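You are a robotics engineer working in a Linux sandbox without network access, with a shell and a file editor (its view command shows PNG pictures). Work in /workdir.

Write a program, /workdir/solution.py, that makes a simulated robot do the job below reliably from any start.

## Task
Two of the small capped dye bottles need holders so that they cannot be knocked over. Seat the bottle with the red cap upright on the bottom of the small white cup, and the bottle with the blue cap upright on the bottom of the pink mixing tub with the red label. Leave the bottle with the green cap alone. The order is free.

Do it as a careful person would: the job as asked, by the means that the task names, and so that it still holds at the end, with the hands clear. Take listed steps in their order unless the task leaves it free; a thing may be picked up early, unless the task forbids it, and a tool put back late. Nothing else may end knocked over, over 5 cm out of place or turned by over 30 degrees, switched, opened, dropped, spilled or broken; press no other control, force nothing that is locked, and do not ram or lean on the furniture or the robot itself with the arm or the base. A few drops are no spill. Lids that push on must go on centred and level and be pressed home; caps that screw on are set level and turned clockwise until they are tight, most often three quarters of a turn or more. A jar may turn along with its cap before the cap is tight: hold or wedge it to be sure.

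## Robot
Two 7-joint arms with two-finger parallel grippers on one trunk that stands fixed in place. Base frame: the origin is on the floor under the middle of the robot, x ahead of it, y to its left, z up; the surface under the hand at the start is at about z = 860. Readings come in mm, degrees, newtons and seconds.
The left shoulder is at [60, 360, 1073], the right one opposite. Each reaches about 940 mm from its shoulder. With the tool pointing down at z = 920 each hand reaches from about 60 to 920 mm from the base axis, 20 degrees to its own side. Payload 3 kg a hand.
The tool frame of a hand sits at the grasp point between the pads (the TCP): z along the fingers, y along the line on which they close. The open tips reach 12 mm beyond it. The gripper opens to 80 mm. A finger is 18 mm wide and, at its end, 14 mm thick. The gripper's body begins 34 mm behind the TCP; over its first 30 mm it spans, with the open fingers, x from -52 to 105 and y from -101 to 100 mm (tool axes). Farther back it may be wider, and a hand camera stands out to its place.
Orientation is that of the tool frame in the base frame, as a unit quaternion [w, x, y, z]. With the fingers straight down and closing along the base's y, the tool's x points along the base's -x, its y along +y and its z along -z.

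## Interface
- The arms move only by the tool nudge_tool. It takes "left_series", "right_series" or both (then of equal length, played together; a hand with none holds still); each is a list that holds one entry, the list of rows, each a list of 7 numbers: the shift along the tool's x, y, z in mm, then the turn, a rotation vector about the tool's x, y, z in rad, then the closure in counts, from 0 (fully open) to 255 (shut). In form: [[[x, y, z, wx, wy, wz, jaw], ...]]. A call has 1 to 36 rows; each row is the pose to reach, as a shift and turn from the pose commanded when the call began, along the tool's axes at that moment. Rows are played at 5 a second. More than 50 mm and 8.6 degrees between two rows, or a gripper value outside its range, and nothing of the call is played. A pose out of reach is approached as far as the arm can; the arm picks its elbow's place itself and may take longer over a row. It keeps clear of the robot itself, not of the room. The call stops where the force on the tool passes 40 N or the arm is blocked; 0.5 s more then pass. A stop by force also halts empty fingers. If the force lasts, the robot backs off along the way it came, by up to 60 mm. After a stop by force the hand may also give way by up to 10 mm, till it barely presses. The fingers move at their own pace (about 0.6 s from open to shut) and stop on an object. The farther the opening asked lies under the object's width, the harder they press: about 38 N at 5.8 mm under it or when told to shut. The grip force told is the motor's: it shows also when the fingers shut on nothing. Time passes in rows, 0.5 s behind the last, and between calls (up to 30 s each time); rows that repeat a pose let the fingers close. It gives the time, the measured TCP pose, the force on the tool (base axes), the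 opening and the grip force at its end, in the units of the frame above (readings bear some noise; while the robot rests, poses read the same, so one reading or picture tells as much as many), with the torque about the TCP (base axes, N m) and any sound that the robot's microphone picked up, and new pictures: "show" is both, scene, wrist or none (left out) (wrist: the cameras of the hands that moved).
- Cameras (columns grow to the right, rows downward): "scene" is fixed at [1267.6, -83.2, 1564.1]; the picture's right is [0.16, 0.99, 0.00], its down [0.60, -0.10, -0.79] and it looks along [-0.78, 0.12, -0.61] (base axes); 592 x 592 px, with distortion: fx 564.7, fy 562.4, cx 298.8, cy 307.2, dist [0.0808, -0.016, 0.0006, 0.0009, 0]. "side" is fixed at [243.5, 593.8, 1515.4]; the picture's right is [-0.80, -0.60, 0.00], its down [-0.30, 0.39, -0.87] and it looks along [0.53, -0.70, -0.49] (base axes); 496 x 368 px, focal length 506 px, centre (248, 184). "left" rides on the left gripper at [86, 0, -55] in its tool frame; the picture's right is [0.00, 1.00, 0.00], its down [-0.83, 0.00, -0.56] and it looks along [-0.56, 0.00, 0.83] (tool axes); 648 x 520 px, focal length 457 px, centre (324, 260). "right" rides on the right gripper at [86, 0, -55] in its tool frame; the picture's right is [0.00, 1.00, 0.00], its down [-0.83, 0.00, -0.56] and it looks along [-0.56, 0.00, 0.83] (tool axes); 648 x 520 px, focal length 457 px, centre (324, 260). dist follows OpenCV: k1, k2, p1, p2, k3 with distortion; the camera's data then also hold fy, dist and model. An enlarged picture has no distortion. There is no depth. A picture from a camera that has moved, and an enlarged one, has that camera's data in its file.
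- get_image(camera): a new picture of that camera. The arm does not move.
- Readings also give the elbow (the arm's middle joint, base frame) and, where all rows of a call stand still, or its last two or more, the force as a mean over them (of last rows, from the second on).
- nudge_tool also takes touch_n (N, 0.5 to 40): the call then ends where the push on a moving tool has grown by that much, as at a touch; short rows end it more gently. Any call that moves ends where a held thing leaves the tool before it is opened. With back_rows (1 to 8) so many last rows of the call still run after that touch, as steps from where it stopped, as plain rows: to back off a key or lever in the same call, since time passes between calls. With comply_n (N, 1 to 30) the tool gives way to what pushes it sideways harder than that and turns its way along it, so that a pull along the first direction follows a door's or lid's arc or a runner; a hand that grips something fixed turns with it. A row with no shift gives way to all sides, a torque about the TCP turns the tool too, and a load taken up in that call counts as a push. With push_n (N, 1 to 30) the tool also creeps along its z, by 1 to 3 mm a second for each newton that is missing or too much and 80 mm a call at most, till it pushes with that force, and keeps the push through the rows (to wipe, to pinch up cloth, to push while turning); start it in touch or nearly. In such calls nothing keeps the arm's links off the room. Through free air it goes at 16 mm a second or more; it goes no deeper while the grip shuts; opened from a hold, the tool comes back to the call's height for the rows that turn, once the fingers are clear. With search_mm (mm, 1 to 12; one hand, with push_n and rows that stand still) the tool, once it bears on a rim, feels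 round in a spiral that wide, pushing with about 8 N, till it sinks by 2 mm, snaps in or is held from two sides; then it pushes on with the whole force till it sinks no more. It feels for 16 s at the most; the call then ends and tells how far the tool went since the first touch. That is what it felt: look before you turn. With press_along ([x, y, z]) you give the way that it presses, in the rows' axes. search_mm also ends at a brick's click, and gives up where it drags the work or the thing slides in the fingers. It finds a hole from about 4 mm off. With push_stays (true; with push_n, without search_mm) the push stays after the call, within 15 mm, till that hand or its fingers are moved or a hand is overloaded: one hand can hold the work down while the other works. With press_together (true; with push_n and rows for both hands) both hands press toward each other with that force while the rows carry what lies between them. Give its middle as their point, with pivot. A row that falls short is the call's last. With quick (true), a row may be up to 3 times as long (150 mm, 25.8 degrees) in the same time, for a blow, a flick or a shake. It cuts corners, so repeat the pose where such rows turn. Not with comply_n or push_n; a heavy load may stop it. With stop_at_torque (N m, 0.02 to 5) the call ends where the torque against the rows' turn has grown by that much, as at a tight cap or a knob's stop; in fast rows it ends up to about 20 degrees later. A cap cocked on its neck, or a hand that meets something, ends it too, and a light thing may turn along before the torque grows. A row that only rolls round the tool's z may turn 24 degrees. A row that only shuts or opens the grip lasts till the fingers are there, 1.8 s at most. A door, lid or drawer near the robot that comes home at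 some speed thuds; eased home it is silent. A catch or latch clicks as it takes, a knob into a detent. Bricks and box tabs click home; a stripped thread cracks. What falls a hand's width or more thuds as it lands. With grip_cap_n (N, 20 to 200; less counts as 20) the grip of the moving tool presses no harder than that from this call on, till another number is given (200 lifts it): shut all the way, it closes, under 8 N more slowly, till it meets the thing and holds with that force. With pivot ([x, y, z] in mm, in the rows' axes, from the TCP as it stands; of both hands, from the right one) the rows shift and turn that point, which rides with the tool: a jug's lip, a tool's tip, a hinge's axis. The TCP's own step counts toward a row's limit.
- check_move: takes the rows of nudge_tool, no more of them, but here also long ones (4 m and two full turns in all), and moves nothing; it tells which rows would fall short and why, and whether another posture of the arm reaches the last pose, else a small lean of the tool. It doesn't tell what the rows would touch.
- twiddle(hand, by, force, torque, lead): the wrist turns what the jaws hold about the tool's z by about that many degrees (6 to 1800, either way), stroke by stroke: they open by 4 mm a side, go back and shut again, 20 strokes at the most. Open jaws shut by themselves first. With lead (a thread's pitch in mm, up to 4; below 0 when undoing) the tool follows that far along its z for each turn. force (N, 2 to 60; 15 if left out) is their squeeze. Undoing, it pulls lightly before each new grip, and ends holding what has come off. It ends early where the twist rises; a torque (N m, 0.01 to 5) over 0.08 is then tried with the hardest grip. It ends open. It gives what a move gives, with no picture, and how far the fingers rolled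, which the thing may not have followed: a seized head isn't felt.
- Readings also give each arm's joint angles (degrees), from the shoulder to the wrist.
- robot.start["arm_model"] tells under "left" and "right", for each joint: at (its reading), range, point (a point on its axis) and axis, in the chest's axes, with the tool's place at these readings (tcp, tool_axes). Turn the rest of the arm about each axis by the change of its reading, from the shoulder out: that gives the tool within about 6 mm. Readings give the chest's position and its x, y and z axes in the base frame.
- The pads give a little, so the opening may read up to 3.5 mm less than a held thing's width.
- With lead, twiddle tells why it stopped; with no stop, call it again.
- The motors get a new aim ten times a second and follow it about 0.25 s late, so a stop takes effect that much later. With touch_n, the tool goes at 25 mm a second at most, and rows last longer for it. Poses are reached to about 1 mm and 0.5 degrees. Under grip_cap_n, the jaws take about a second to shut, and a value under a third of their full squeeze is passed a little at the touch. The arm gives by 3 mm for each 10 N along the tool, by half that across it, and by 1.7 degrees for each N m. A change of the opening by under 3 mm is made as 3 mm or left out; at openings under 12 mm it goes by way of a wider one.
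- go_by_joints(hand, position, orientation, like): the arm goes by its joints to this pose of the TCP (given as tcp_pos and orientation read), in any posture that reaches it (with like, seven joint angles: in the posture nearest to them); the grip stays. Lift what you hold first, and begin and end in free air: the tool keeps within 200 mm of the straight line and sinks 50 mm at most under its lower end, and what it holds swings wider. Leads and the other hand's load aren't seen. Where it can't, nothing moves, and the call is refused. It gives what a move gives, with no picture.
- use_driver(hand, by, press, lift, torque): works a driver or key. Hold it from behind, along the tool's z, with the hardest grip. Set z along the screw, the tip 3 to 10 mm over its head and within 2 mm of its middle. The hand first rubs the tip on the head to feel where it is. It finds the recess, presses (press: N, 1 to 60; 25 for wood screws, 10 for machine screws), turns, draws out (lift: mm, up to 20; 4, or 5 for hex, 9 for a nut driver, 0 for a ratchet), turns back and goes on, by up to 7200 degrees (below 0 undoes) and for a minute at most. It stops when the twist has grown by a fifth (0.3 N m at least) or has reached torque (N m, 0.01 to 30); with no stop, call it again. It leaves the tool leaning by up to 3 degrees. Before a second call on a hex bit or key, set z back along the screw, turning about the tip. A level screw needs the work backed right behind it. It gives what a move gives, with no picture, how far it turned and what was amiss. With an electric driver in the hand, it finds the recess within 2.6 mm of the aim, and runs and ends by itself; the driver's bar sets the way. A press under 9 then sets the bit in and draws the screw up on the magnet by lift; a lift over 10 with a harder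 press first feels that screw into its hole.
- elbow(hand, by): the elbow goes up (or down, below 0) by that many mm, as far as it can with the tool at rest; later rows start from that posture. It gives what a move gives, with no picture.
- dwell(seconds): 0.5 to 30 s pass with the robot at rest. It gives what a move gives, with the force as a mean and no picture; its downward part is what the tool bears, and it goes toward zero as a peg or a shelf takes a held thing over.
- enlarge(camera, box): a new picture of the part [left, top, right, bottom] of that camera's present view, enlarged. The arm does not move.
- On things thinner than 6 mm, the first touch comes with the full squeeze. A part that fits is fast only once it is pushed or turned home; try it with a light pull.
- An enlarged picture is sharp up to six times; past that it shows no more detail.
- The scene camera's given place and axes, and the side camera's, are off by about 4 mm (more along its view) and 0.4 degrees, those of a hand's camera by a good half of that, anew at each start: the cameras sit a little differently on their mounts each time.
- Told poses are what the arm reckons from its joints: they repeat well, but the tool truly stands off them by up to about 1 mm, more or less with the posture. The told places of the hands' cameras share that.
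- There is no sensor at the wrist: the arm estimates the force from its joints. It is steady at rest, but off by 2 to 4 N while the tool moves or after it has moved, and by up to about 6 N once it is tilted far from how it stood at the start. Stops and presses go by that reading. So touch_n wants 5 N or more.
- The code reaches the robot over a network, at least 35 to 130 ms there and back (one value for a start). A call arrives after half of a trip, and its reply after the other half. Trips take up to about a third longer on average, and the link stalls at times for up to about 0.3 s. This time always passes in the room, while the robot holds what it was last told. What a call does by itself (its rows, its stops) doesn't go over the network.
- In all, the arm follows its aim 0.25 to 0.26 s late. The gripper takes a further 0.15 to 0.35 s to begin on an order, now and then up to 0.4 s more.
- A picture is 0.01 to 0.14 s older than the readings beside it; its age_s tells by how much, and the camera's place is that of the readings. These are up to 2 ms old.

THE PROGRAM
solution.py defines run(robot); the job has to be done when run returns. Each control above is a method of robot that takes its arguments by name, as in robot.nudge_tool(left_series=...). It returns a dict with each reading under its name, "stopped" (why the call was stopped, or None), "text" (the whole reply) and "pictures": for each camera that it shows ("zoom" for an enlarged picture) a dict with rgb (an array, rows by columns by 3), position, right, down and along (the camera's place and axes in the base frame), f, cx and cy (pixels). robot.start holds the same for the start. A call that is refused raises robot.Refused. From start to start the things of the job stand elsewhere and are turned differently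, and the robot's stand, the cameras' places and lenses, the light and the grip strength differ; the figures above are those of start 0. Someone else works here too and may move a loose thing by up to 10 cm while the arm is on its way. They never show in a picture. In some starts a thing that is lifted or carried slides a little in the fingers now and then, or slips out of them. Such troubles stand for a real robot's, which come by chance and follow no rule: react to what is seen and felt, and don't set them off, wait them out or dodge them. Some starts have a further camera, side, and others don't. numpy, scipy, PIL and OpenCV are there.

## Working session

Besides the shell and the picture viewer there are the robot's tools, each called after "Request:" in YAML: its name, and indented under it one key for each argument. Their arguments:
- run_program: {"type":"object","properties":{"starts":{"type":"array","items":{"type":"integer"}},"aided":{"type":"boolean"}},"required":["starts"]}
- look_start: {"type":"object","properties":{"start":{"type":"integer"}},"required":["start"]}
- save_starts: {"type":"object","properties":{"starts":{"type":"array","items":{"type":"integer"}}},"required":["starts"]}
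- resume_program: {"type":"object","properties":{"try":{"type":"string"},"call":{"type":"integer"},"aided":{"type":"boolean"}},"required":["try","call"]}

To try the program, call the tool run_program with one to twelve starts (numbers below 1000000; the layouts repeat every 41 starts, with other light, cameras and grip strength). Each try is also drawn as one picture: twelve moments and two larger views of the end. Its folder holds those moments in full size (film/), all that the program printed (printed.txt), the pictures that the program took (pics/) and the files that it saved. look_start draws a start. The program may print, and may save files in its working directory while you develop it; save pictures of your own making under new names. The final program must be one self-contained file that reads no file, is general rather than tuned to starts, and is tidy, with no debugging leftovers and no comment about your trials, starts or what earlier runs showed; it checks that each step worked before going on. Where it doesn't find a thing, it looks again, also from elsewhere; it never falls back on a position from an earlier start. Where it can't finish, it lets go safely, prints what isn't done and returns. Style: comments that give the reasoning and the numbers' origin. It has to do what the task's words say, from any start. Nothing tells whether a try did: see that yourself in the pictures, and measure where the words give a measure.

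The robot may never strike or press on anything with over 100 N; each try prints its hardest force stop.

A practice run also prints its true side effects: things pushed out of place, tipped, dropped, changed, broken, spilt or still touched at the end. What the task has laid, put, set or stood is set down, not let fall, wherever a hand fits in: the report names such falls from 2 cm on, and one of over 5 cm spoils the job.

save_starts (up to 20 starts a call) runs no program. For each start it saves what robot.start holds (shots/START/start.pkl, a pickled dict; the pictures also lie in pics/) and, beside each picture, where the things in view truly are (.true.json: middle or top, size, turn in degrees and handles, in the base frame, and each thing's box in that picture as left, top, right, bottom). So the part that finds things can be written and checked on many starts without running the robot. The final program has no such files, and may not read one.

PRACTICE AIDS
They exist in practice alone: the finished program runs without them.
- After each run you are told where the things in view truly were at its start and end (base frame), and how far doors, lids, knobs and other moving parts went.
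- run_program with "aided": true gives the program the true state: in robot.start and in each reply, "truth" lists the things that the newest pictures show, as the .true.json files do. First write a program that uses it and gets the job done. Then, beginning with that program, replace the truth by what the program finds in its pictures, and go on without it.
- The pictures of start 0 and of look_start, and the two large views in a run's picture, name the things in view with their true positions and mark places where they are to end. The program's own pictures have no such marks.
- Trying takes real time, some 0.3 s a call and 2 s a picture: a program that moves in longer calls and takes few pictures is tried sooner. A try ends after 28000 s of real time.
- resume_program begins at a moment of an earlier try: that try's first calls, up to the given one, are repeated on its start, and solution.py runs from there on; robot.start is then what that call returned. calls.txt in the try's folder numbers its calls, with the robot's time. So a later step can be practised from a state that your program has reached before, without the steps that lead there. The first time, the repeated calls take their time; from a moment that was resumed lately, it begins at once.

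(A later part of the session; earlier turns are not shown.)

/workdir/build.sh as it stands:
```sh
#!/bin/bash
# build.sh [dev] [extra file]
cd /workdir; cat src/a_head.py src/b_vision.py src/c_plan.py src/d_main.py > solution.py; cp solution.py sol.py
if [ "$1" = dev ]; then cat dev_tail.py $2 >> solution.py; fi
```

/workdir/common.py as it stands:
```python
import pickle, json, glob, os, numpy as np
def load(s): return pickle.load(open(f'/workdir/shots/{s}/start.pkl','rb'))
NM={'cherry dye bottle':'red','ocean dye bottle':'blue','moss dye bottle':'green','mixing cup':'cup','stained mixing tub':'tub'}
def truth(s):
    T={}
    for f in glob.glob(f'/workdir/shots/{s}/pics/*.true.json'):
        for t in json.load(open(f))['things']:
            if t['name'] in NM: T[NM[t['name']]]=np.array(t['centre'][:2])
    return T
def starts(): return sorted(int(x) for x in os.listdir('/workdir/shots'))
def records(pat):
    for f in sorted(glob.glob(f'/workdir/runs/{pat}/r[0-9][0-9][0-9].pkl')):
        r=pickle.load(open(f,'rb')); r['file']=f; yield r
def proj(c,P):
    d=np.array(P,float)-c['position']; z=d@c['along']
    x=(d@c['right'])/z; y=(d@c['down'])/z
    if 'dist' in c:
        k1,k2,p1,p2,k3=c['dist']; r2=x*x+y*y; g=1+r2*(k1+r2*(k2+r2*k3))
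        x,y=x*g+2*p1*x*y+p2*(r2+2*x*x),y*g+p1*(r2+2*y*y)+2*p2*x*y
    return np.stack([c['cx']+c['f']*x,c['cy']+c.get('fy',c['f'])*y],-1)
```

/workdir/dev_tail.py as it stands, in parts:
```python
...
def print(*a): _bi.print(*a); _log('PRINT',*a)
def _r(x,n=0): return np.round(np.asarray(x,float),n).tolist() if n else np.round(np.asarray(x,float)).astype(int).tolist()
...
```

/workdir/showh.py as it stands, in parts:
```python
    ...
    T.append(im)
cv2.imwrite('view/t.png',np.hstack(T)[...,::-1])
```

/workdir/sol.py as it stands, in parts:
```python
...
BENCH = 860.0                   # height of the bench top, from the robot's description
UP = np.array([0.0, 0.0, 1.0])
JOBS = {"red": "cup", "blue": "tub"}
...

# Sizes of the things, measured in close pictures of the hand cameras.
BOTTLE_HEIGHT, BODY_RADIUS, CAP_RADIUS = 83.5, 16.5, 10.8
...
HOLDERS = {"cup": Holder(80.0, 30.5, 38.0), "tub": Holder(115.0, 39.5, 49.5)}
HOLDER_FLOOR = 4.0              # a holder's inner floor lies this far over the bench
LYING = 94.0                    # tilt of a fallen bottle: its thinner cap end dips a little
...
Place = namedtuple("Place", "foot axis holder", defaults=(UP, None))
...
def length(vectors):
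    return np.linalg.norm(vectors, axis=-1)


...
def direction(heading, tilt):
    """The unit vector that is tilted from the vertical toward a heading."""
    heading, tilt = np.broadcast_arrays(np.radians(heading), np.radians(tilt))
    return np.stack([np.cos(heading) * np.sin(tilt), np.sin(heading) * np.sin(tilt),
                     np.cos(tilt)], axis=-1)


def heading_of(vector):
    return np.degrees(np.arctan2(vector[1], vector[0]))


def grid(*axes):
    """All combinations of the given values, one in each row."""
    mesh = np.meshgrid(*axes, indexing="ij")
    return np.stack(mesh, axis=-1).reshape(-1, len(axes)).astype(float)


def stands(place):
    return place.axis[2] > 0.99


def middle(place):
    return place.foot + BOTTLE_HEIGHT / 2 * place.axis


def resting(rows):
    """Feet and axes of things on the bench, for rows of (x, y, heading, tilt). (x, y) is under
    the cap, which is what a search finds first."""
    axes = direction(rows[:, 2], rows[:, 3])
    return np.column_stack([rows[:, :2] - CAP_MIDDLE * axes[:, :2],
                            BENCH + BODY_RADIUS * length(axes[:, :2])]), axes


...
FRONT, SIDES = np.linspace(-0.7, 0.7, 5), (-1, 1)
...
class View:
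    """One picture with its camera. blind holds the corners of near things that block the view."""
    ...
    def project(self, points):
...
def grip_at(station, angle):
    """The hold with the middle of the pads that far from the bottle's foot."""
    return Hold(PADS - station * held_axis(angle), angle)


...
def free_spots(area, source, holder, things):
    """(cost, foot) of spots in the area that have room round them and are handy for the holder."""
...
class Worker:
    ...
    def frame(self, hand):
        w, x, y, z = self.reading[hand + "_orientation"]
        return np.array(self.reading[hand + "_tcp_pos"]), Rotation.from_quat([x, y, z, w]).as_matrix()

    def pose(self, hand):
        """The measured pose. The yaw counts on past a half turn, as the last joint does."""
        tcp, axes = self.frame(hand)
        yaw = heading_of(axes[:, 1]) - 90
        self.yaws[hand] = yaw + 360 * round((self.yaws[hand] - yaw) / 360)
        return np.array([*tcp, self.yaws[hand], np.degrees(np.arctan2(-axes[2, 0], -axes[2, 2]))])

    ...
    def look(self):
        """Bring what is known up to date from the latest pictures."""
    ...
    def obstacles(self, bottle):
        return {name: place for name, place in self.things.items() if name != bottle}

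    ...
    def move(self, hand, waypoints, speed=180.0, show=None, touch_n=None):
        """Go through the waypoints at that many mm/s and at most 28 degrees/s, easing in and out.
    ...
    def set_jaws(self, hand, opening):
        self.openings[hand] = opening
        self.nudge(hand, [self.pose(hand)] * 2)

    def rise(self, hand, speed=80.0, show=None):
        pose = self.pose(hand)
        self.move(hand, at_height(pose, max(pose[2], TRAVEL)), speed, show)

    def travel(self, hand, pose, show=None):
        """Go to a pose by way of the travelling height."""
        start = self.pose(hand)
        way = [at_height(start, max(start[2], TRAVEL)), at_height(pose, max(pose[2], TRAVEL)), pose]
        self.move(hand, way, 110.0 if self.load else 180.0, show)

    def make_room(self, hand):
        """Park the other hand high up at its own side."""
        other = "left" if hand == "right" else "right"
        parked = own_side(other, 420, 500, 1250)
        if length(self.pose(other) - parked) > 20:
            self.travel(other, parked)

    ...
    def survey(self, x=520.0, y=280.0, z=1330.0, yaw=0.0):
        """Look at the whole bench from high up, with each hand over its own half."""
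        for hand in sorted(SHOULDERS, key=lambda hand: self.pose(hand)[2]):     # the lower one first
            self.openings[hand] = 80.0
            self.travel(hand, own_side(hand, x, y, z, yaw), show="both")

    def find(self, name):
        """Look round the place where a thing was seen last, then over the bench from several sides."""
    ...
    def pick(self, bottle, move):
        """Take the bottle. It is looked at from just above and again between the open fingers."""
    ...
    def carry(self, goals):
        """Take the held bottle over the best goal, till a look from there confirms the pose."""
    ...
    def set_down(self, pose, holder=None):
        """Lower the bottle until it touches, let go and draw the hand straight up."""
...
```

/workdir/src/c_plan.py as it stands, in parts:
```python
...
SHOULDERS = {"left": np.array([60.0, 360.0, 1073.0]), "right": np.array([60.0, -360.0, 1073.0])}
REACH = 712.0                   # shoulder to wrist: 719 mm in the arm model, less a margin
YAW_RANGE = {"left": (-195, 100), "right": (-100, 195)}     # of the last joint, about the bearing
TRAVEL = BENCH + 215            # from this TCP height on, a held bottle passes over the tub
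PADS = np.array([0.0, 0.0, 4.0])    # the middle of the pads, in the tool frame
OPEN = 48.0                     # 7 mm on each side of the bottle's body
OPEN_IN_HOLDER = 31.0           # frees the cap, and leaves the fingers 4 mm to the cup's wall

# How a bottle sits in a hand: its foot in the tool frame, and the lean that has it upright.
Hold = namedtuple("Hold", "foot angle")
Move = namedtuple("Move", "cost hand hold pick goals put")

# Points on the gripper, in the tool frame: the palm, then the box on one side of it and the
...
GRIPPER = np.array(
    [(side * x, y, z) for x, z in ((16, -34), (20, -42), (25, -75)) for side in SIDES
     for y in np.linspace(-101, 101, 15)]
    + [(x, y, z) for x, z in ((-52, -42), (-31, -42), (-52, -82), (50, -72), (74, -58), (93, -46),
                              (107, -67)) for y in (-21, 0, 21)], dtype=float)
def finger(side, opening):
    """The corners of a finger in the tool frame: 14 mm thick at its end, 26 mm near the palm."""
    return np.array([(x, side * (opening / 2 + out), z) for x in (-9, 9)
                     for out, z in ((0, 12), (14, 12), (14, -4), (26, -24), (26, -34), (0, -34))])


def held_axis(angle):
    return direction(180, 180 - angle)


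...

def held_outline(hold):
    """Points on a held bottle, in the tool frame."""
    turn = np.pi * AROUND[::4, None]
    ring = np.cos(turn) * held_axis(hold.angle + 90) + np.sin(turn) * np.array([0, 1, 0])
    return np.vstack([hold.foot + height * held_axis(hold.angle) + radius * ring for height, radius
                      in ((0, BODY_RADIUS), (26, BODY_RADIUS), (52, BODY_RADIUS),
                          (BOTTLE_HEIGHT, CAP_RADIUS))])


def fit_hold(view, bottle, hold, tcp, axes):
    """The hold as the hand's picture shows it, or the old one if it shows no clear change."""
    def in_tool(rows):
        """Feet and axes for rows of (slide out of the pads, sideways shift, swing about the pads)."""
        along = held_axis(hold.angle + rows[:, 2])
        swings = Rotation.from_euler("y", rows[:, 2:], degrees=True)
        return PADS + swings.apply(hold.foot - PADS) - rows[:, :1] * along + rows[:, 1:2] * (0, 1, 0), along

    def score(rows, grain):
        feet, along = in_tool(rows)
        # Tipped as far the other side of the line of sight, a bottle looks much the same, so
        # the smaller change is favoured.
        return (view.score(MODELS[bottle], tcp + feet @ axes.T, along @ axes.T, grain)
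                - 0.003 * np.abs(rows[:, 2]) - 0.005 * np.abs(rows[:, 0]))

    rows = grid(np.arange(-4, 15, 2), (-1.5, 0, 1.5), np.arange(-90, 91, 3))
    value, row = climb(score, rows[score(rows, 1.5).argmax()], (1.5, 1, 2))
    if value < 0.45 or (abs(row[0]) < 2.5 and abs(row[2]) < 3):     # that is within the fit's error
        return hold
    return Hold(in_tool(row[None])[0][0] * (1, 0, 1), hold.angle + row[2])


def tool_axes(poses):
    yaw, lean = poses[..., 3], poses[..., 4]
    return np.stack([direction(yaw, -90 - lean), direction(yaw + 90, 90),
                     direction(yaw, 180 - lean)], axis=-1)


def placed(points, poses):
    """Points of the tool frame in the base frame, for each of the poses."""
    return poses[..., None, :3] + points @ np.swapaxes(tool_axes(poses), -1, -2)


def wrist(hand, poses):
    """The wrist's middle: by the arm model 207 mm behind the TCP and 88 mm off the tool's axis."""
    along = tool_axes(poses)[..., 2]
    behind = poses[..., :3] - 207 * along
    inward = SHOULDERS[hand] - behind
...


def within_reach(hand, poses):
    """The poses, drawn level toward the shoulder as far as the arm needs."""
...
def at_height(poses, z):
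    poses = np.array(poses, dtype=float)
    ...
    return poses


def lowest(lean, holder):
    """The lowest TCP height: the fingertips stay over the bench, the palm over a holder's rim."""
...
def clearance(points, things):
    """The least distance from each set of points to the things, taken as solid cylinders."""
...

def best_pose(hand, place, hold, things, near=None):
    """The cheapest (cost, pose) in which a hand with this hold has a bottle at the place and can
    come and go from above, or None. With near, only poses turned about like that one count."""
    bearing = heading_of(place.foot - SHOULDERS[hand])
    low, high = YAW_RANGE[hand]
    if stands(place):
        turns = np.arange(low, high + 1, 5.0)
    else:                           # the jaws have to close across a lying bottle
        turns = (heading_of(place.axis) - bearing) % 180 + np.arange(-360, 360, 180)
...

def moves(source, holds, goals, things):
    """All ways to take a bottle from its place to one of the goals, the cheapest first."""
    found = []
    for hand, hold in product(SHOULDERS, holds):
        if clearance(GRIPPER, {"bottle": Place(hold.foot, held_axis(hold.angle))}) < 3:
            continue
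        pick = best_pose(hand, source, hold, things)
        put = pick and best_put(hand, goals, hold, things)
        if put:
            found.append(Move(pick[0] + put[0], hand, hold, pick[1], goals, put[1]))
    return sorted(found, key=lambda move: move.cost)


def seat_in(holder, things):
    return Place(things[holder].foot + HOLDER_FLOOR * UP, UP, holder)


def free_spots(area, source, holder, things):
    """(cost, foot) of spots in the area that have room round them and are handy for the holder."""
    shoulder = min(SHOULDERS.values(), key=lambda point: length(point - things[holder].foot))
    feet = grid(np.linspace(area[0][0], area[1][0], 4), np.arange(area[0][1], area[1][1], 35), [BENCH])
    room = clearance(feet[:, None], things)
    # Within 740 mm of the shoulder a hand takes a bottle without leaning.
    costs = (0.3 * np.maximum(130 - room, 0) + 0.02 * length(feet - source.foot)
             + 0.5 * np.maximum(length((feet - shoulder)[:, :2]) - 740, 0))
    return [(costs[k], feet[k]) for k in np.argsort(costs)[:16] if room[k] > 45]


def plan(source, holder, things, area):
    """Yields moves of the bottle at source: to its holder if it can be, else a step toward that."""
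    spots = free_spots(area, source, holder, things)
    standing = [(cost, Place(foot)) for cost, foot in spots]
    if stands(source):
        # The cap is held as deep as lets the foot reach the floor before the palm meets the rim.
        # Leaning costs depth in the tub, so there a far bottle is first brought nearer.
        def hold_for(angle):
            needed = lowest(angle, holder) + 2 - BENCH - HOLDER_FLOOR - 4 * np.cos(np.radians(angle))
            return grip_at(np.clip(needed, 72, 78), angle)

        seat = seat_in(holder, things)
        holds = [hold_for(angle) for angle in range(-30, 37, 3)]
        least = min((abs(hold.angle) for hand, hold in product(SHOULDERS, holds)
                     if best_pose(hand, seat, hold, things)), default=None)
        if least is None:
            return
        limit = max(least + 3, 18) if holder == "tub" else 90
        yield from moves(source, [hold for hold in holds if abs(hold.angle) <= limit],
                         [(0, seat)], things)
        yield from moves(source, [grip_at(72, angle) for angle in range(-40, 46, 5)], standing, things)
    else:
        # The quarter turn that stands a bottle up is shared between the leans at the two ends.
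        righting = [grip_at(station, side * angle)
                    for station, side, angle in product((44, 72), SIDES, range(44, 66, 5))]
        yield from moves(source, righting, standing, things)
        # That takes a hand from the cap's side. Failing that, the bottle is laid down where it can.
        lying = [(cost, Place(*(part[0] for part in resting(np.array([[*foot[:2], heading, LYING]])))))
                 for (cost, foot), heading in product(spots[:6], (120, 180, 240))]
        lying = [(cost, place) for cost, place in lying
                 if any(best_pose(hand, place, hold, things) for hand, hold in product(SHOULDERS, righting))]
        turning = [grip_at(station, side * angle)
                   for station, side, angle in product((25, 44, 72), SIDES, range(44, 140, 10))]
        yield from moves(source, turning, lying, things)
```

```bash
cd /workdir && python3 - <<'EOF'
s=open('src/c_plan.py').read()
s=s.replace("abs(row[2]) < 3): ","abs(row[2]) < 6): ")
a=s.index("def best_pose("); b=s.index("def moves(")
s=s[:a]+'''def best_pose(hand, place, hold, things, spare=0.0, near=None):
    """The cheapest (cost, pose) in which a hand with this hold has a bottle at the place and can
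    come and go from above, or None. A plan keeps spare mm to every limit, so that it survives
    a closer look. With near, only poses that are turned about like that one count."""
    bearing = heading_of(place.foot - SHOULDERS[hand])
    low, high = YAW_RANGE[hand]
    if stands(place):
        turns = np.arange(low, high + 1, 5.0)
    else:                           # the jaws have to close across a lying bottle
        turns = (heading_of(place.axis) - bearing) % 180 + np.arange(-360, 360, 180)
    yaws = bearing + turns[(low - 5 + spare <= turns) & (turns <= high + 5 - spare)]
    if near is not None:
        yaws = yaws[np.abs(yaws - near[3]) < 25]
    poses = np.zeros((len(yaws), 5))
    poses[:, 3] = yaws
    poses[:, 4] = hold.angle - np.degrees(np.arctan2(direction(yaws, 90) @ place.axis, place.axis[2]))
    poses[:, :3] = place.foot - tool_axes(poses) @ hold.foot
    short = np.maximum(lowest(poses[:, 4], place.holder) - poses[:, 2], 0)
    poses[:, 2] += short
    stretch = length(wrist(hand, poses) - SHOULDERS[hand])
    usable = (stretch < REACH - spare) & (short < 15 - spare) & (np.abs(poses[:, 4]) < 72 - spare)
    if not usable.any():
        return None
    poses, short = poses[usable], short[usable]

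    # At full stretch the way up bends toward the shoulder; a holder leaves little room for that.
    ways = within_reach(hand, np.linspace(poses, at_height(poses, TRAVEL), 5))
    bend = length(ways[-1, :, :2] - poses[:, :2])
    others = {name: other for name, other in things.items() if name != place.holder}
    parts = np.vstack([GRIPPER, finger(-1, OPEN), finger(1, OPEN), held_outline(hold)])
    wrists = wrist(hand, ways)      # the wrist is taken as a ball of 65 mm radius
    gaps = np.min([clearance(placed(parts, ways), others).min(0),
                   clearance(wrists[..., None, :], things).min(0) - 65,
                   placed(GRIPPER, poses)[..., 2].min(-1) - BENCH,
                   wrists[0, :, 2] - BENCH - 65], axis=0)
    # A point of cost is worth a mm of room; more than 25 mm of room is worth nothing more.
    turns = np.abs(poses[:, 3] - (bearing if near is None else near[3]))
    costs = (25 - np.minimum(gaps, 25) + (0.05 if near is None else 1) * turns
             + 0.15 * np.abs(poses[:, 4]) + 0.1 * bend + short)
    costs[(gaps < 1 + spare) | (bend > (20 if place.holder else 90) - spare)] = np.inf
    return (costs.min(), poses[costs.argmin()]) if np.isfinite(costs.min()) else None


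def best_put(hand, goals, hold, things, spare=0.0, near=None):
    """The cheapest (cost, pose, place) for goals given as (cost, place), or None."""
    best = None
    for extra, place in sorted(goals, key=lambda goal: goal[0]):
        if best and extra > best[0]:
            break
        found = best_pose(hand, place, hold, things, spare, near)
        if found and (best is None or extra + found[0] < best[0]):
            best = (extra + found[0], found[1], place)
    return best


'''+s[b:]
s=s.replace("pick = best_pose(hand, source, hold, things)","pick = best_pose(hand, source, hold, things, SPARE)")
s=s.replace("best_put(hand, goals, hold, things)\n        if put","best_put(hand, goals, hold, things, SPARE)\n        if put")
s=s.replace("if best_pose(hand, seat, hold, things))","if best_pose(hand, seat, hold, things, SPARE))")
s=s.replace("if any(best_pose(hand, place, hold, things) for","if any(best_pose(hand, place, hold, things, SPARE) for")
s=s.replace("OPEN = 48.0 ","SPARE = 4.0                     # the error of a place seen from afar\nOPEN = 48.0 ")
s=s.replace("REACH = 712.0 ","REACH = 715.0 ")
open('src/c_plan.py','w').write(s)
EOF
./build.sh dev; cat > evall.py <<'EOF'
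from common import *
import time, sol, sys
from sol import *
from multiprocessing import Pool
def scen(k):
    rng=np.random.default_rng(k); s=k%30
    T=truth(s); things={n:Place(np.r_[p,860.]) for n,p in T.items()}
    if 'green' not in T: things['green']=Place(np.r_[700,T['tub'][1]-150,860.])
    feet=np.array([p.foot[:2] for p in things.values()]); c=feet.mean(0)
    area=((max(c[0]-45,feet[:,0].min()),feet[:,1].min()-60),(min(c[0]+45,feet[:,0].max()),feet[:,1].max()+60))
    b='red' if rng.random()<.5 else 'blue'
    if b=='blue': del things['red']
    o=things.pop(b).foot
    while True:
        hd=rng.uniform(-180,180); ax=direction(hd,94); m=o+direction(hd+rng.normal()*40,90)*rng.uniform(20,90); m[2]=873.5
        p=Place(m-42*ax,ax)
        th={n:(q if n not in HOLDERS else q) for n,q in things.items()}
        pts=p.foot+np.linspace(5,80,8)[:,None]*ax; rad=np.linspace(17,11,8)
        if all((length((pts-q.foot)[:,:2])-rad).min()>(HOLDERS[n].foot_radius+2 if n in HOLDERS else 18) for n,q in things.items()) and m[0]>feet[:,0].min()-40: break
    return s,b,p,things,area,hd
def one(k):
    s,b,p,things,area,hd=scen(k); t=time.time()
    ms=[]
    for m in plan(p,JOBS[b],things,area):
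        ms.append(m)
        if len(ms)>=3: break
    kind='NONE' if not ms else 'stand' if stands(ms[0].goals[0][1]) else 'lay'
    gap=min((length(((p.foot+np.linspace(5,80,8)[:,None]*p.axis)-q.foot)[:,:2])).min()-(HOLDERS[n].foot_radius if n in HOLDERS else 17.5) for n,q in things.items())
    return k,kind,len(ms),middle(p)[:2].round(),round(hd),round(gap),round(time.time()-t,1),ms[0].cost if ms else 0
if __name__=='__main__':
    with Pool(2) as P: R=P.map(one,range(int(sys.argv[1])))
    for kind in('stand','lay','NONE'): print(kind,sum(r[1]==kind for r in R),'few',sum(r[1]==kind and r[2]<3 for r in R),'tmax',max([r[6] for r in R if r[1]==kind],default=0))
    for r in R:
        if r[1]=='NONE': print(r[0],r[3:6])
EOF
time python3 evall.py 200
```

```text
stand 89 few 0 tmax 2.7
lay 63 few 6 tmax 1.3
NONE 48 few 48 tmax 0.8
0 (array([839.,  66.]), -83, 130)
1 (array([758., -29.]), 162, 59)
5 (array([881., -12.]), 111, 186)
9 (array([717., -36.]), 78, 102)
10 (array([841., -53.]), -105, 81)
16 (array([838., 213.]), -25, 206)
18 (array([812., -94.]), 78, 118)
24 (array([679.,  42.]), 23, 70)
30 (array([807., -75.]), -26, 99)
33 (array([ 731., -188.]), 25, 45)
40 (array([882., -17.]), 70, 130)
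44 (array([723.,  20.]), -87, 25)
48 (array([870., -73.]), 34, 157)
49 (array([760., -82.]), 56, 36)
54 (array([633.,  72.]), 7, 64)
59 (array([ 768., -362.]), 117, 16)
60 (array([715., -80.]), -170, 19)
78 (array([764., -63.]), 149, 88)
84 (array([ 588., -141.]), 144, 27)
86 (array([721.,  74.]), -117, 34)
87 (array([692.,  95.]), 102, 29)
90 (array([763., -12.]), 129, 72)
99 (array([756., -67.]), 23, 35)
113 (array([ 784., -292.]), -126, 15)
116 (array([696., 221.]), 3, 41)
119 (array([ 832., -327.]), 84, 92)
121 (array([872., -89.]), -73, 141)
123 (array([ 756., -271.]), -161, 98)
128 (array([ 744., -522.]), 71, 23)
129 (array([856., 284.]), -96, 173)
134 (array([701., -62.]), 2, 38)
139 (array([ 747., -139.]), 28, 36)
143 (array([ 758., -236.]), 172, 50)
146 (array([744.,  83.]), -44, 42)
147 (array([705., 105.]), 102, 45)
150 (array([738., -14.]), 155, 69)
158 (array([ 752., -488.]), 100, 35)
160 (array([927., -39.]), 32, 138)
168 (array([ 743., -119.]), -166, 42)
174 (array([ 566., -119.]), 120, 22)
176 (array([652.,  78.]), -127, 94)
177 (array([ 823., -129.]), -67, 97)
179 (array([ 795., -327.]), 159, 19)
180 (array([861.,  95.]), 61, 141)
181 (array([902., -59.]), 32, 144)
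187 (array([810., 129.]), -54, 54)
188 (array([686., -48.]), 79, 72)
196 (array([873., 235.]), -30, 218)
real	1m16.982s
user	2m22.883s
sys	0m9.283s
```

```bash
cd /workdir && cat > mosaic.py <<'EOF'
import pickle,cv2,numpy as np,sys
from sol import *
from explore_lib import rotm
T=[]
for f in sys.argv[1:]:
    xs=np.arange(1100,450,-2.); ys=np.arange(800,-800,-2.); P=np.stack(np.broadcast_arrays(xs[:,None],ys[None],860.),-1)
    out=np.zeros(P.shape,np.uint8)
    for n,h in(('r001','left'),('r002','right')):
        r=pickle.load(open(f'runs/{f}/{n}.pkl','rb')); v=View(r['pictures'][h]); u,w=v.project(P)
        im=cv2.remap(r['pictures'][h]['rgb'],u.astype('f4'),w.astype('f4'),cv2.INTER_LINEAR)
        m=(P[...,1]>0) if h=='left' else (P[...,1]<=0); out[m]=im[m]
    for x in range(500,1100,100): cv2.putText(out,str(x),(0,int((1100-x)/2)),0,.4,(0,255,0)); out[int((1100-x)/2),::8]=(0,255,0)
    for y in range(-700,800,200): cv2.putText(out,str(y),(int((800-y)/2),320),0,.4,(0,255,0)); out[::8,int((800-y)/2)]=(0,255,0)
    T.append(out)
cv2.imwrite('view/t.png',np.vstack([np.hstack(T[i:i+2]) for i in range(0,len(T),2)])[...,::-1])
EOF
python3 mosaic.py 009_start0 009_start9 009_start20 009_start21 009_start24 009_start22
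cat > dbg.py <<'EOF'
from evall import *
for k in map(int,sys.argv[1:]):
    s,b,p,things,area,hd=scen(k)
    spots=free_spots(area,p,JOBS[b],things)
    righting=[grip_at(st,sd*a) for st,sd,a in product((44,72),SIDES,range(44,66,5))]
    turning=[grip_at(st,sd*a) for st,sd,a in product((25,44,72),SIDES,range(44,140,10))]
    npk=sum(best_pose(h,p,ho,things,4) is not None for h,ho in product(SHOULDERS,turning))
    lying=[Place(*(part[0] for part in resting(np.array([[*foot[:2],hh,94]])))) for (c,foot),hh in product(spots,(120,180,240))]
    ok=[any(best_pose(h,q,ho,things,4) for h,ho in product(SHOULDERS,righting)) for q in lying]
    print(k,'picks',npk,'spots',len(spots),'lying ok',sum(ok[:18]),sum(ok))
EOF
python3 dbg.py 1 9 18 24 54 78 90 123 143 150 176 188 44 49
```

```text
1 picks 0 spots 16 lying ok 13 27
9 picks 5 spots 11 lying ok 5 12
18 picks 11 spots 10 lying ok 2 5
24 picks 0 spots 11 lying ok 7 9
54 picks 0 spots 11 lying ok 7 9
78 picks 16 spots 10 lying ok 2 5
90 picks 4 spots 10 lying ok 6 10
123 picks 0 spots 16 lying ok 18 39
143 picks 0 spots 15 lying ok 11 16
150 picks 0 spots 10 lying ok 6 10
176 picks 3 spots 8 lying ok 5 9
188 picks 1 spots 16 lying ok 18 39
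44 picks 0 spots 14 lying ok 13 17
49 picks 6 spots 10 lying ok 7 14Traceback (most recent call last):
  File "/workdir/mosaic.py", line 9, in <module>
    r=pickle.load(open(f'runs/{f}/{n}.pkl','rb')); v=View(r['pictures'][h]); u,w=v.project(P)
                                                          ~~~~~~~~~~~~~^^^
KeyError: 'left'
```

View /workdir/view/t.png

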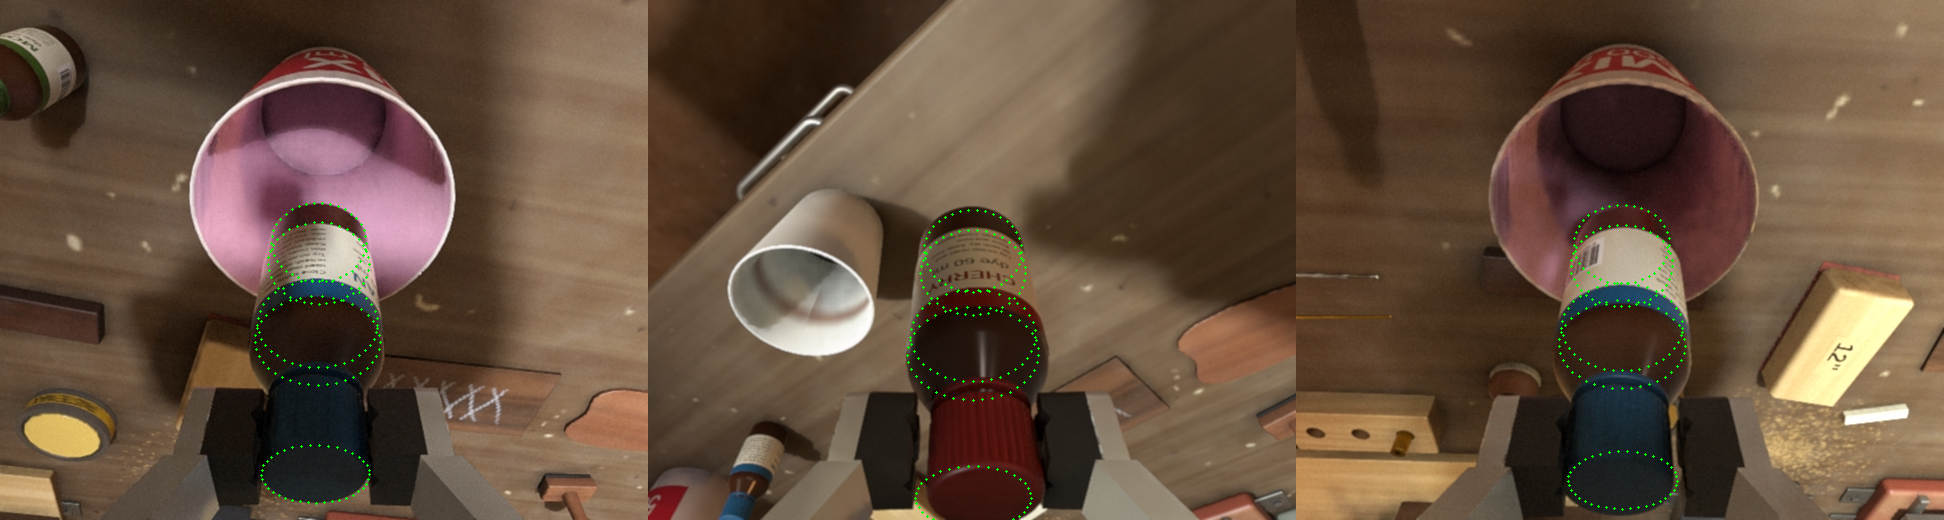

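```bash
cd /workdir && sed -i "s/for n,h in(('r001','left'),('r002','right')):/for n in('r001','r002'):/; s/; v=View(r\['pictures'\]\[h\])/; h='left' if 'left' in r['pictures'] else 'right'; v=View(r['pictures'][h])/" mosaic.py && python3 mosaic.py 009_start0 009_start9 009_start20 009_start21 009_start24 009_start22
```

```text
(no output)
```

View /workdir/view/t.png

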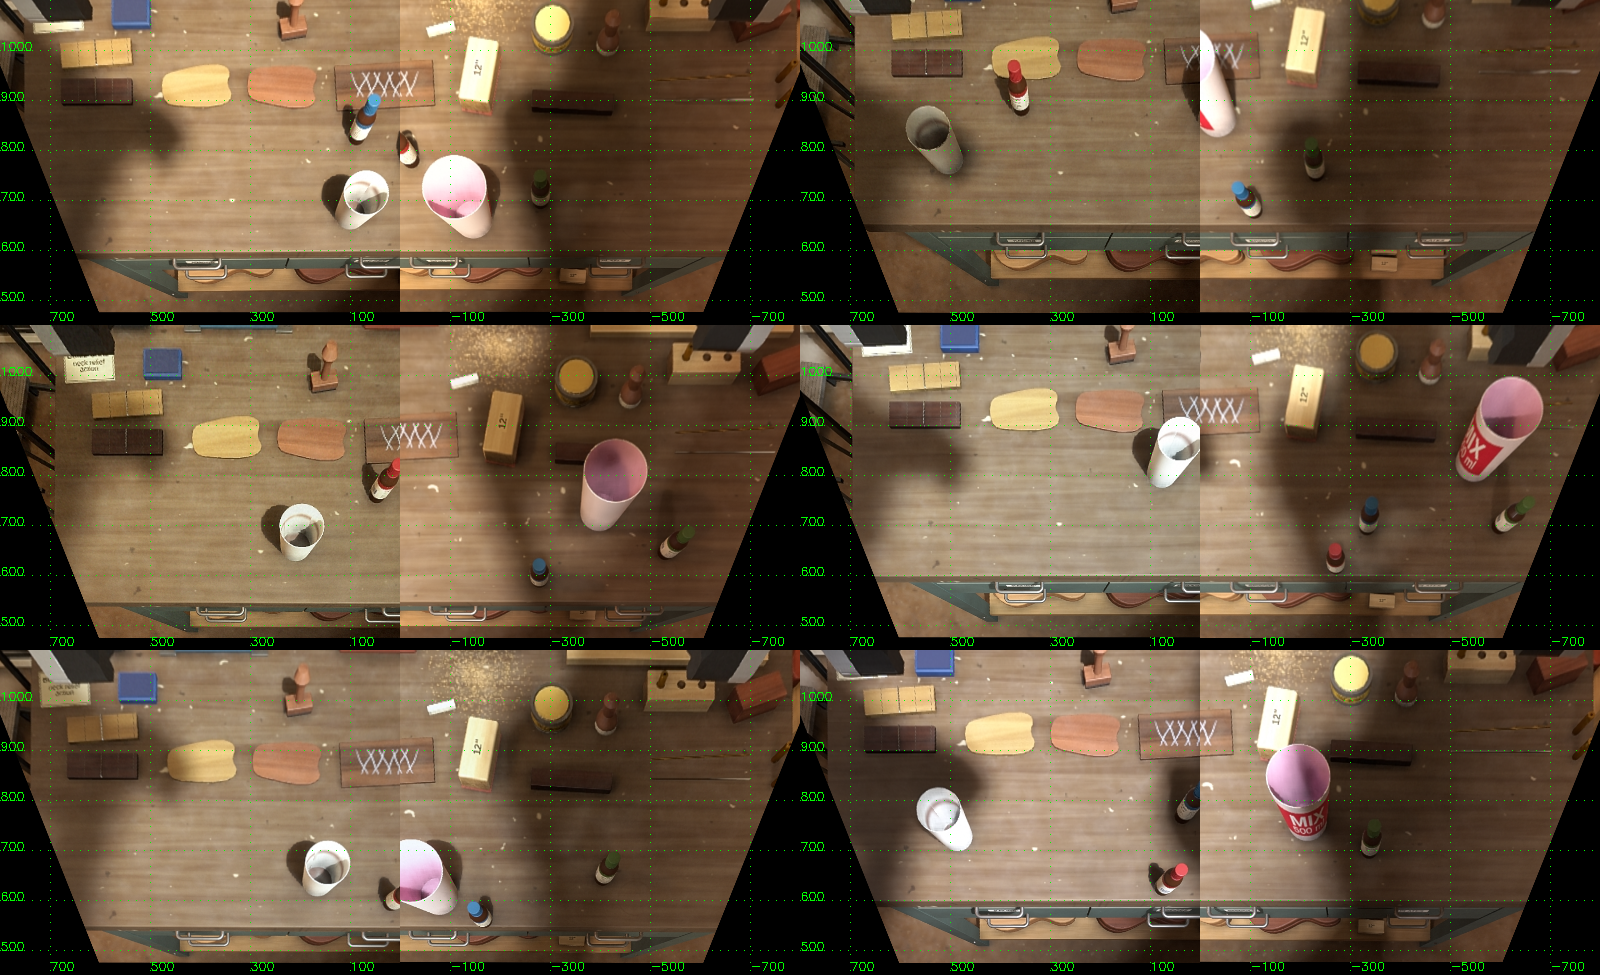

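```bash
cd /workdir && cat > exp1.py <<'EOF'

def knock(w,hand,bottle,heading):
    f=w.things[bottle].foot; d=direction(heading,90); yaw=heading+90
    b=heading_of(f-SHOULDERS[hand]); yaw=b+(yaw-b+90)%180-90
    w.make_room(hand); w.openings[hand]=0.
    w.travel(hand,np.array([*(f-45*d)[:2],940,yaw,0])); w.move(hand,np.array([*(f+15*d)[:2],940,yaw,0]),40); w.rise(hand)
    w.things.pop(bottle); w.robot.dwell(seconds=3); w.find(bottle)
def run(robot):
    w=Worker(robot); w.survey(); hand='left'; b='red'
    mv=next(m for m in moves(w.things[b],[grip_at(72,0)],[(0,Place(np.array([700,380,860.])))],w.obstacles(b)) if m.hand=='left')
    w.make_room(hand); w.pick(b,mv); w.set_down(w.carry(mv.goals)[0]); w.find(b)
    knock(w,hand,b,180)
    for st,skew,lean in((42,0,0),(42,20,0),(42,-40,0),(42,45,30),(25,-30,-35),(72,25,-35),(72,-40,0),(72,20,30),(42,-25,-40),(15,45,0),(42,-55,0)):
        w.things.pop(b,None); w.find(b); p=w.things[b]; H=heading_of(p.axis); yaw=(H+skew+90)%180-90
        g=p.foot+st*p.axis; pose=np.array([0,0,0,yaw,lean],float); pose[:3]=g-tool_axes(pose)@PADS; pose[2]=max(pose[2],lowest(lean,None))
        w.openings[hand]=78.; w.travel(hand,at_height(pose,930)); w.move(hand,pose,25,'wrist',touch_n=8); t0=_T[b]
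        w.set_jaws(hand,0.); wd=w.reading[hand+'_width']; w.move(hand,pose+(0,0,40,0,0),40,'wrist'); t1=_T[b]; w2=w.reading[hand+'_width']
        rel=lambda t:round((t['yaw']+90-yaw+90)%180-90)
        _bi.print(f"st {st} skew {skew} lean {lean}: rel {rel(t0)} -> {rel(t1)} tilt {t1['tilt']} w {wd} {w2} mid {_r((np.array(t1['centre'])-w.frame(hand)[0])@tool_axes(np.array([0,0,0,yaw,0.])))}")
        w.move(hand,pose+(0,0,-2,0,0),20,touch_n=5); w.set_jaws(hand,60.); w.rise(hand); robot.dwell(seconds=2)
EOF
./build.sh dev exp1.py
```

```text
(no output)
```

Request:
run_program:
  starts: [24]
  aided: true

```text
start 24: the program ran to its end; ended at 337 s after 118 calls; force stops 0; side effects: none; picture: runs/010_start24/film.png
truly, at the start (base frame, mm): cherry dye bottle middle [600.0, 22.0, 902.0], turned 157.0 degrees; mixing cup middle [643.0, 169.0, 900.0], turned -106.0 degrees; ocean dye bottle middle [564.0, -168.0, 902.0], turned 178.0 degrees; stained mixing tub middle [612.0, -77.0, 918.0], turned 89.0 degrees; moss dye bottle middle [650.0, -405.0, 902.0], turned -90.0 degrees; cherry headstock veneer middle [880.0, 232.0, 862.0], turned -94.0 degrees
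truly, at the end (base frame, mm): cherry dye bottle middle [640.0, 364.0, 874.0], turned 17.0 degrees; mixing cup middle [643.0, 169.0, 900.0], turned -106.0 degrees; ocean dye bottle middle [564.0, -168.0, 902.0], turned 178.0 degrees; stained mixing tub middle [612.0, -77.0, 918.0], turned 89.0 degrees; maple headstock veneer middle [880.0, 402.0, 862.0], turned -85.0 degrees; cherry headstock veneer middle [880.0, 232.0, 862.0], turned -94.0 degrees; nuts drawer middle [736.0, 430.0, 740.0], slid to 0.0 (shut 0.0, open 320.0); short rosewood fretboard middle [870.0, 600.0, 864.0], turned -90.0 degrees; moss dye bottle middle [650.0, -405.0, 902.0], turned -90.0 degrees; short maple fretboard middle [945.0, 600.0, 864.0], turned -86.0 degrees
truly, parts that move: frets drawer slides from 0 (shut) to 320 (open) mm: 0 at the start, 0 to 0 on the way, 0 at the end; bridges drawer slides from 0 (shut) to 320 (open) mm: 0 at the start, 0 to 0 on the way, 0 at the end; nuts drawer slides from 0 (shut) to 320 (open) mm: 0 at the start, 0 to 0 on the way, 0 at the end; knobs drawer slides from 0 (shut) to 320 (open) mm: 0 at the start, 0 to 0 on the way, 0 at the end; fret press sliding table slides from 0 (shut) to 130 (open) mm: 0 at the start, 0 to 0 on the way, 0 at the end
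st 42 skew 0 lean 0: rel -4 -> -4 tilt 94 w 31.1 31.1 mid [-3, 0, 4]
st 42 skew 20 lean 0: rel -23 -> -7 tilt 94 w 30.3 30.3 mid [-6, 1, 3]
st 42 skew -40 lean 0: rel 37 -> 5 tilt 95 w 31.1 31.1 mid [-11, 1, 4]
st 42 skew 45 lean 30: rel -48 -> -6 tilt 94 w 30.0 30.0 mid [-7, 2, 3]
st 25 skew -30 lean -35: rel 26 -> -7 tilt 94 w 30.3 30.3 mid [16, 2, 4]
st 72 skew 25 lean -35: rel -28 -> -28 tilt 94 w 31.1 31.1 mid [-30, -11, 5]
st 72 skew -40 lean 0: rel 37 -> 11 tilt 95 w 21.8 21.8 mid [-42, 8, 2]
st 72 skew 20 lean 30: rel -22 -> -6 tilt 95 w 24.1 24.1 mid [-40, -1, 3]
st 42 skew -25 lean -40: rel 21 -> 1 tilt 95 w 31.8 31.8 mid [-1, 1, 4]
st 15 skew 45 lean 0: rel -48 -> -22 tilt 95 w 35.1 33.3 mid [33, 9, 7]
st 42 skew -55 lean 0: rel 50 -> 8 tilt 94 w 32.6 32.6 mid [-10, 1, 3]
```

```bash
cd /workdir && python3 - <<'EOF'
s=open('src/c_plan.py').read()
s=s.replace('''# How a bottle sits in a hand: its foot in the tool frame, and the lean that has it upright.
Hold = namedtuple("Hold", "foot angle")
Move = namedtuple("Move", "cost hand hold pick goals put")
''','''# How a bottle sits in a hand: its foot in the tool frame, and the lean that has it upright.
Hold = namedtuple("Hold", "foot angle")
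Move = namedtuple("Move", "cost hand hold skew pick goals put")
''')
s=s.replace('''def held_axis(angle):''','''def opening_for(skew):
    """Fingers 18 mm wide need a wider opening round a bottle that lies askew between them."""
    return min(OPEN / np.cos(np.radians(skew)) + 18 * np.tan(np.radians(abs(skew))), 80.0)


def held_axis(angle):''')
a=s.index("def best_pose("); b=s.index("    stretch = length(wrist")
s=s[:a]+'''def best_pose(hand, place, hold, things, spare=0.0, near=None, skew=0):
    """The cheapest (cost, pose) in which a hand with this hold has a bottle at the place and can
    come and go from above, or None.

    A plan keeps spare mm to every limit, so that it survives a closer look. With near, only
    poses that are turned about like that one count. The hand may be askew to a lying bottle.
    """
    bearing = heading_of(place.foot - SHOULDERS[hand])
    low, high = YAW_RANGE[hand]
    if stands(place):
        turns = np.arange(low, high + 1, 5.0)
    else:
        turns = (heading_of(place.axis) + skew - bearing) % 180 + np.arange(-360, 360, 180)
    yaws = bearing + turns[(low + spare <= turns) & (turns <= high - spare)]
    if near is not None:
        yaws = yaws[np.abs(yaws - near[3]) < 25]
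    tilts = np.degrees(np.arctan2(direction(yaws - skew, 90) @ place.axis, place.axis[2]))
    poses = np.column_stack([np.zeros((len(yaws), 3)), yaws - skew, hold.angle - tilts])
    poses[:, :3] = place.foot - tool_axes(poses) @ hold.foot
    short = np.maximum(lowest(poses[:, 4], place.holder) - poses[:, 2], 0)
    poses[:, 2] += short
    poses[:, 3] += skew
'''+s[b:]
s=s.replace("parts = np.vstack([GRIPPER, finger(-1, OPEN), finger(1, OPEN), held_outline(hold)])","parts = np.vstack([GRIPPER, held_outline(hold), *(finger(side, opening_for(skew)) for side in SIDES)])")
s=s.replace("+ 0.1 * bend + short)","+ 0.1 * bend + short + 0.3 * abs(skew))")
s=s.replace('YAW_RANGE = {"left": (-195, 100), "right": (-100, 195)}','YAW_RANGE = {"left": (-200, 105), "right": (-105, 200)}')
s=s.replace("np.arange(-4, 15, 2), (-1.5","np.arange(-10, 21, 2), (-1.5")
a=s.index("def moves(")
s=s[:a]+'''def moves(source, holds, goals, things):
    """All ways to take a bottle from its place to one of the goals, the cheapest first."""
    found = []
    for hand, hold in product(SHOULDERS, holds):
        # Closing jaws swing a lying bottle into line by its body, but not by its cap.
        by_body = not stands(source) and station_of(hold) < 50
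        picks = {skew: best_pose(hand, source, hold, things, SPARE, skew=skew)
                 for skew in (range(-45, 46, 15) if by_body else [0])}
        put = any(picks.values()) and best_put(hand, goals, hold, things, SPARE)
        found += [Move(pick[0] + put[0], hand, hold, skew, pick[1], goals, put[1])
                  for skew, pick in picks.items() if pick and put]
    return sorted(found, key=lambda move: move.cost)


def seat_in(holder, things):
    return Place(things[holder].foot + HOLDER_FLOOR * UP, UP, holder)


def free_spots(area, source, holder, things):
    """(cost, foot) of spots in the area that have room round them and are handy for the holder."""
    (near, right), (far, left) = area
    feet = grid(np.linspace(near, far, 3), np.arange(right, left, 50), [BENCH])
    room = clearance(feet[:, None], things)
    shoulder = min(SHOULDERS.values(), key=lambda point: length(point - things[holder].foot))
    # Within 740 mm of the shoulder a hand takes a bottle without leaning.
    costs = (0.3 * np.maximum(130 - room, 0) + 0.02 * length(feet - source.foot)
             + 0.2 * np.maximum(length((feet - shoulder)[:, :2]) - 740, 0))
    return [(costs[k], feet[k]) for k in np.argsort(costs) if room[k] > 45]


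def plan_upright(source, holder, things, spots):
    """Moves of a standing bottle: to its holder, or else to a spot that is handier for that."""
    def by_cap(angle):
        """As deep on the cap as lets the foot reach the floor before the palm meets the rim.
        At least 15 mm of the cap stay between the pads; the last few mm it then sinks itself."""
        over_floor = lowest(angle, holder) + 2 - BENCH - HOLDER_FLOOR
        return grip_at(np.clip(over_floor - PADS[2] * np.cos(np.radians(angle)), 72, 78), angle)

    seat = seat_in(holder, things)
    holds = [by_cap(angle) for angle in range(-30, 37, 3)]
    leans = [abs(hold.angle) for hand, hold in product(SHOULDERS, holds)
             if best_pose(hand, seat, hold, things, SPARE)]
    if leans:
        # Leaning costs depth in the tub, so for that a far bottle is first brought nearer.
        limit = max(min(leans) + 3, 18) if holder == "tub" else max(leans)
        yield from moves(source, [hold for hold in holds if abs(hold.angle) <= limit],
                         [(0, seat)], things)
        yield from moves(source, [grip_at(72, angle) for angle in range(-40, 46, 5)],
                         [(cost, Place(foot)) for cost, foot in spots], things)


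def plan_fallen(source, things, spots):
    """Moves of a lying bottle: to stand it up, or else to lay it where that can be done."""
    def holds(*ranges):
        """The limits of the angles keep the bottle's ends 5 mm from the palm."""
        return [grip_at(station, side * angle) for station, angles in ranges
                for angle, side in product(angles, SIDES)]

    # The quarter turn that stands a bottle up is shared between the leans at the two ends.
    righting = holds((44, range(45, 66, 5)), (72, range(45, 66, 5)))
    yield from moves(source, righting, [(cost, Place(foot)) for cost, foot in spots], things)

    # That takes a hand from the cap's side, so the cap had best point toward the robot.
    goals = []
    for (cost, foot), heading in product(spots[:24], range(90, 271, 30)):
        axis = direction(heading, LYING)
        place = Place(foot + BODY_RADIUS * UP - BOTTLE_HEIGHT / 2 * axis * (1, 1, 0), axis)
        hand = min(SHOULDERS, key=lambda hand: length(SHOULDERS[hand] - foot))
        then = [best_pose(hand, place, hold, things, 3 * SPARE) for hold in holds((72, (50, 60)))]
        if any(then):
            goals.append((cost + min(found[0] for found in then if found), place))
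    turning = holds((25, range(64, 135, 10)), (44, range(44, 125, 10)), (72, range(44, 105, 10)))
    yield from moves(source, turning, goals, things)


def plan(source, holder, things, area):
    spots = free_spots(area, source, holder, things)
    if stands(source):
        return plan_upright(source, holder, things, spots)
    return plan_fallen(source, things, spots)


'''
s=s.replace('''def held_outline(hold):''','''def station_of(hold):
    return (PADS - hold.foot) @ held_axis(hold.angle)


def held_outline(hold):''')
open('src/c_plan.py','w').write(s)
s=open('evall.py').read()
s=s.replace("area=((max(c[0]-45,feet[:,0].min()),feet[:,1].min()-60),(min(c[0]+45,feet[:,0].max()),feet[:,1].max()+60))","area=((max(c[0]-40,feet[:,0].min()+25),max(feet[:,1].min()-200,-560)),(min(c[0]+40,feet[:,0].max()-25),min(feet[:,1].max()+200,560)))")
open('evall.py','w').write(s)
EOF
./build.sh dev; time python3 evall.py 200
```

```text
stand 129 few 1 tmax 6.2
lay 61 few 2 tmax 2.6
NONE 10 few 10 tmax 1.2
44 (array([723.,  20.]), -87, 25)
60 (array([715., -80.]), -170, 19)
84 (array([ 588., -141.]), 144, 27)
87 (array([692.,  95.]), 102, 29)
113 (array([ 784., -292.]), -126, 15)
128 (array([ 744., -522.]), 71, 23)
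160 (array([927., -39.]), 32, 138)
173 (array([ 876., -232.]), 2, 131)
174 (array([ 566., -119.]), 120, 22)
181 (array([902., -59.]), 32, 144)
real	3m24.639s
user	6m12.449s
sys	0m27.959s
```

```bash
cd /workdir && python3 - <<'EOF'
s=open('src/c_plan.py').read()
s=s.replace('''def opening_for(skew):
    """Fingers 18 mm wide need a wider opening round a bottle that lies askew between them."""
    return min(OPEN / np.cos(np.radians(skew)) + 18 * np.tan(np.radians(abs(skew))), 80.0)


''','')
s=s.replace('''def held_outline(hold):''','''def by_body(hold):
    return station_of(hold) < 55


def opening_for(hold, skew=0):
    """7 mm on each side of the body or the neck; more where 18 mm wide fingers stand askew."""
    across = 48 if by_body(hold) else 40
    return min(across / np.cos(np.radians(skew)) + 18 * np.tan(np.radians(abs(skew))), 80.0)


def held_outline(hold):''')
s=s.replace("opening_for(skew)","opening_for(hold, skew)")
s=s.replace('''OPEN = 48.0                     # 7 mm on each side of the bottle's body\n''','')
s=s.replace('''        by_body = not stands(source) and station_of(hold) < 50\n''','')
s=s.replace("(range(-45, 46, 15) if by_body else [0])","(range(-54, 55, 18) if by_body(hold) else [0])")
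s=s.replace("product(spots[:24], range(90, 271, 30))","product(spots[:20], range(0, 360, 30))")
s=s.replace('''        if any(then):
            goals.append((cost + min(found[0] for found in then if found), place))
''','''        goals.append((cost + min((found[0] for found in then if found), default=100), place))
''')
s=s.replace("so the cap had best point toward the robot.","so the cap had best point toward the robot.\n    # A place from where it can't be stood up either is the last resort: it is at least roomy.")
open('src/c_plan.py','w').write(s)
EOF
./build.sh dev; cat > dbg.py <<'EOF'
from evall import *
import matplotlib; 
EOF
cat > dbg.py <<'EOF'
from evall import *
T=[]
for k in map(int,sys.argv[1:]):
    r=one(k); print(r)
    s,b,p,things,area,hd=scen(k); im=np.full((300,300,3),255,np.uint8); m=middle(p)
    px=lambda P:(int(150-(P[1]-m[1])*.8),int(150-(P[0]-m[0])*.8))
    for n,q in things.items(): cv2.circle(im,px(q.foot),int(.8*(HOLDERS[n].rim_radius if n in HOLDERS else 17.5)),(0,0,0),1)
    for t,rr in((0,16),(20,16),(40,16),(60,12),(75,11)): cv2.circle(im,px(p.foot+(t+4)*p.axis),int(.8*rr),(0,0,255),-1)
    cv2.putText(im,f'{k} {r[1]}',(5,15),0,.5,(0,0,0)); cv2.rectangle(im,(0,0),(299,299),(0,0,0)); T.append(im)
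cv2.imwrite('view/t.png',np.vstack([np.hstack(T[:5]),np.hstack(T[5:])]))
EOF
python3 dbg.py 44 60 84 87 113 128 160 173 174 181
```

```text
(44, 'NONE', 0, array([723.,  20.]), -87, 25, 1.1, 0)
(60, 'NONE', 0, array([715., -80.]), -170, 19, 1.1, 0)
(84, 'NONE', 0, array([ 588., -141.]), 144, 27, 1.4, 0)
(87, 'NONE', 0, array([692.,  95.]), 102, 29, 1.0, 0)
(113, 'lay', 3, array([ 784., -292.]), -126, 15, 1.0, np.float64(59.533473209882224))
(128, 'NONE', 0, array([ 744., -522.]), 71, 23, 0.9, 0)
(160, 'NONE', 0, array([927., -39.]), 32, 138, 0.6, 0)
(173, 'lay', 3, array([ 876., -232.]), 2, 131, 0.9, np.float64(33.17418430737484))
(174, 'NONE', 0, array([ 566., -119.]), 120, 22, 1.4, 0)
(181, 'NONE', 0, array([902., -59.]), 32, 144, 0.7, 0)
```

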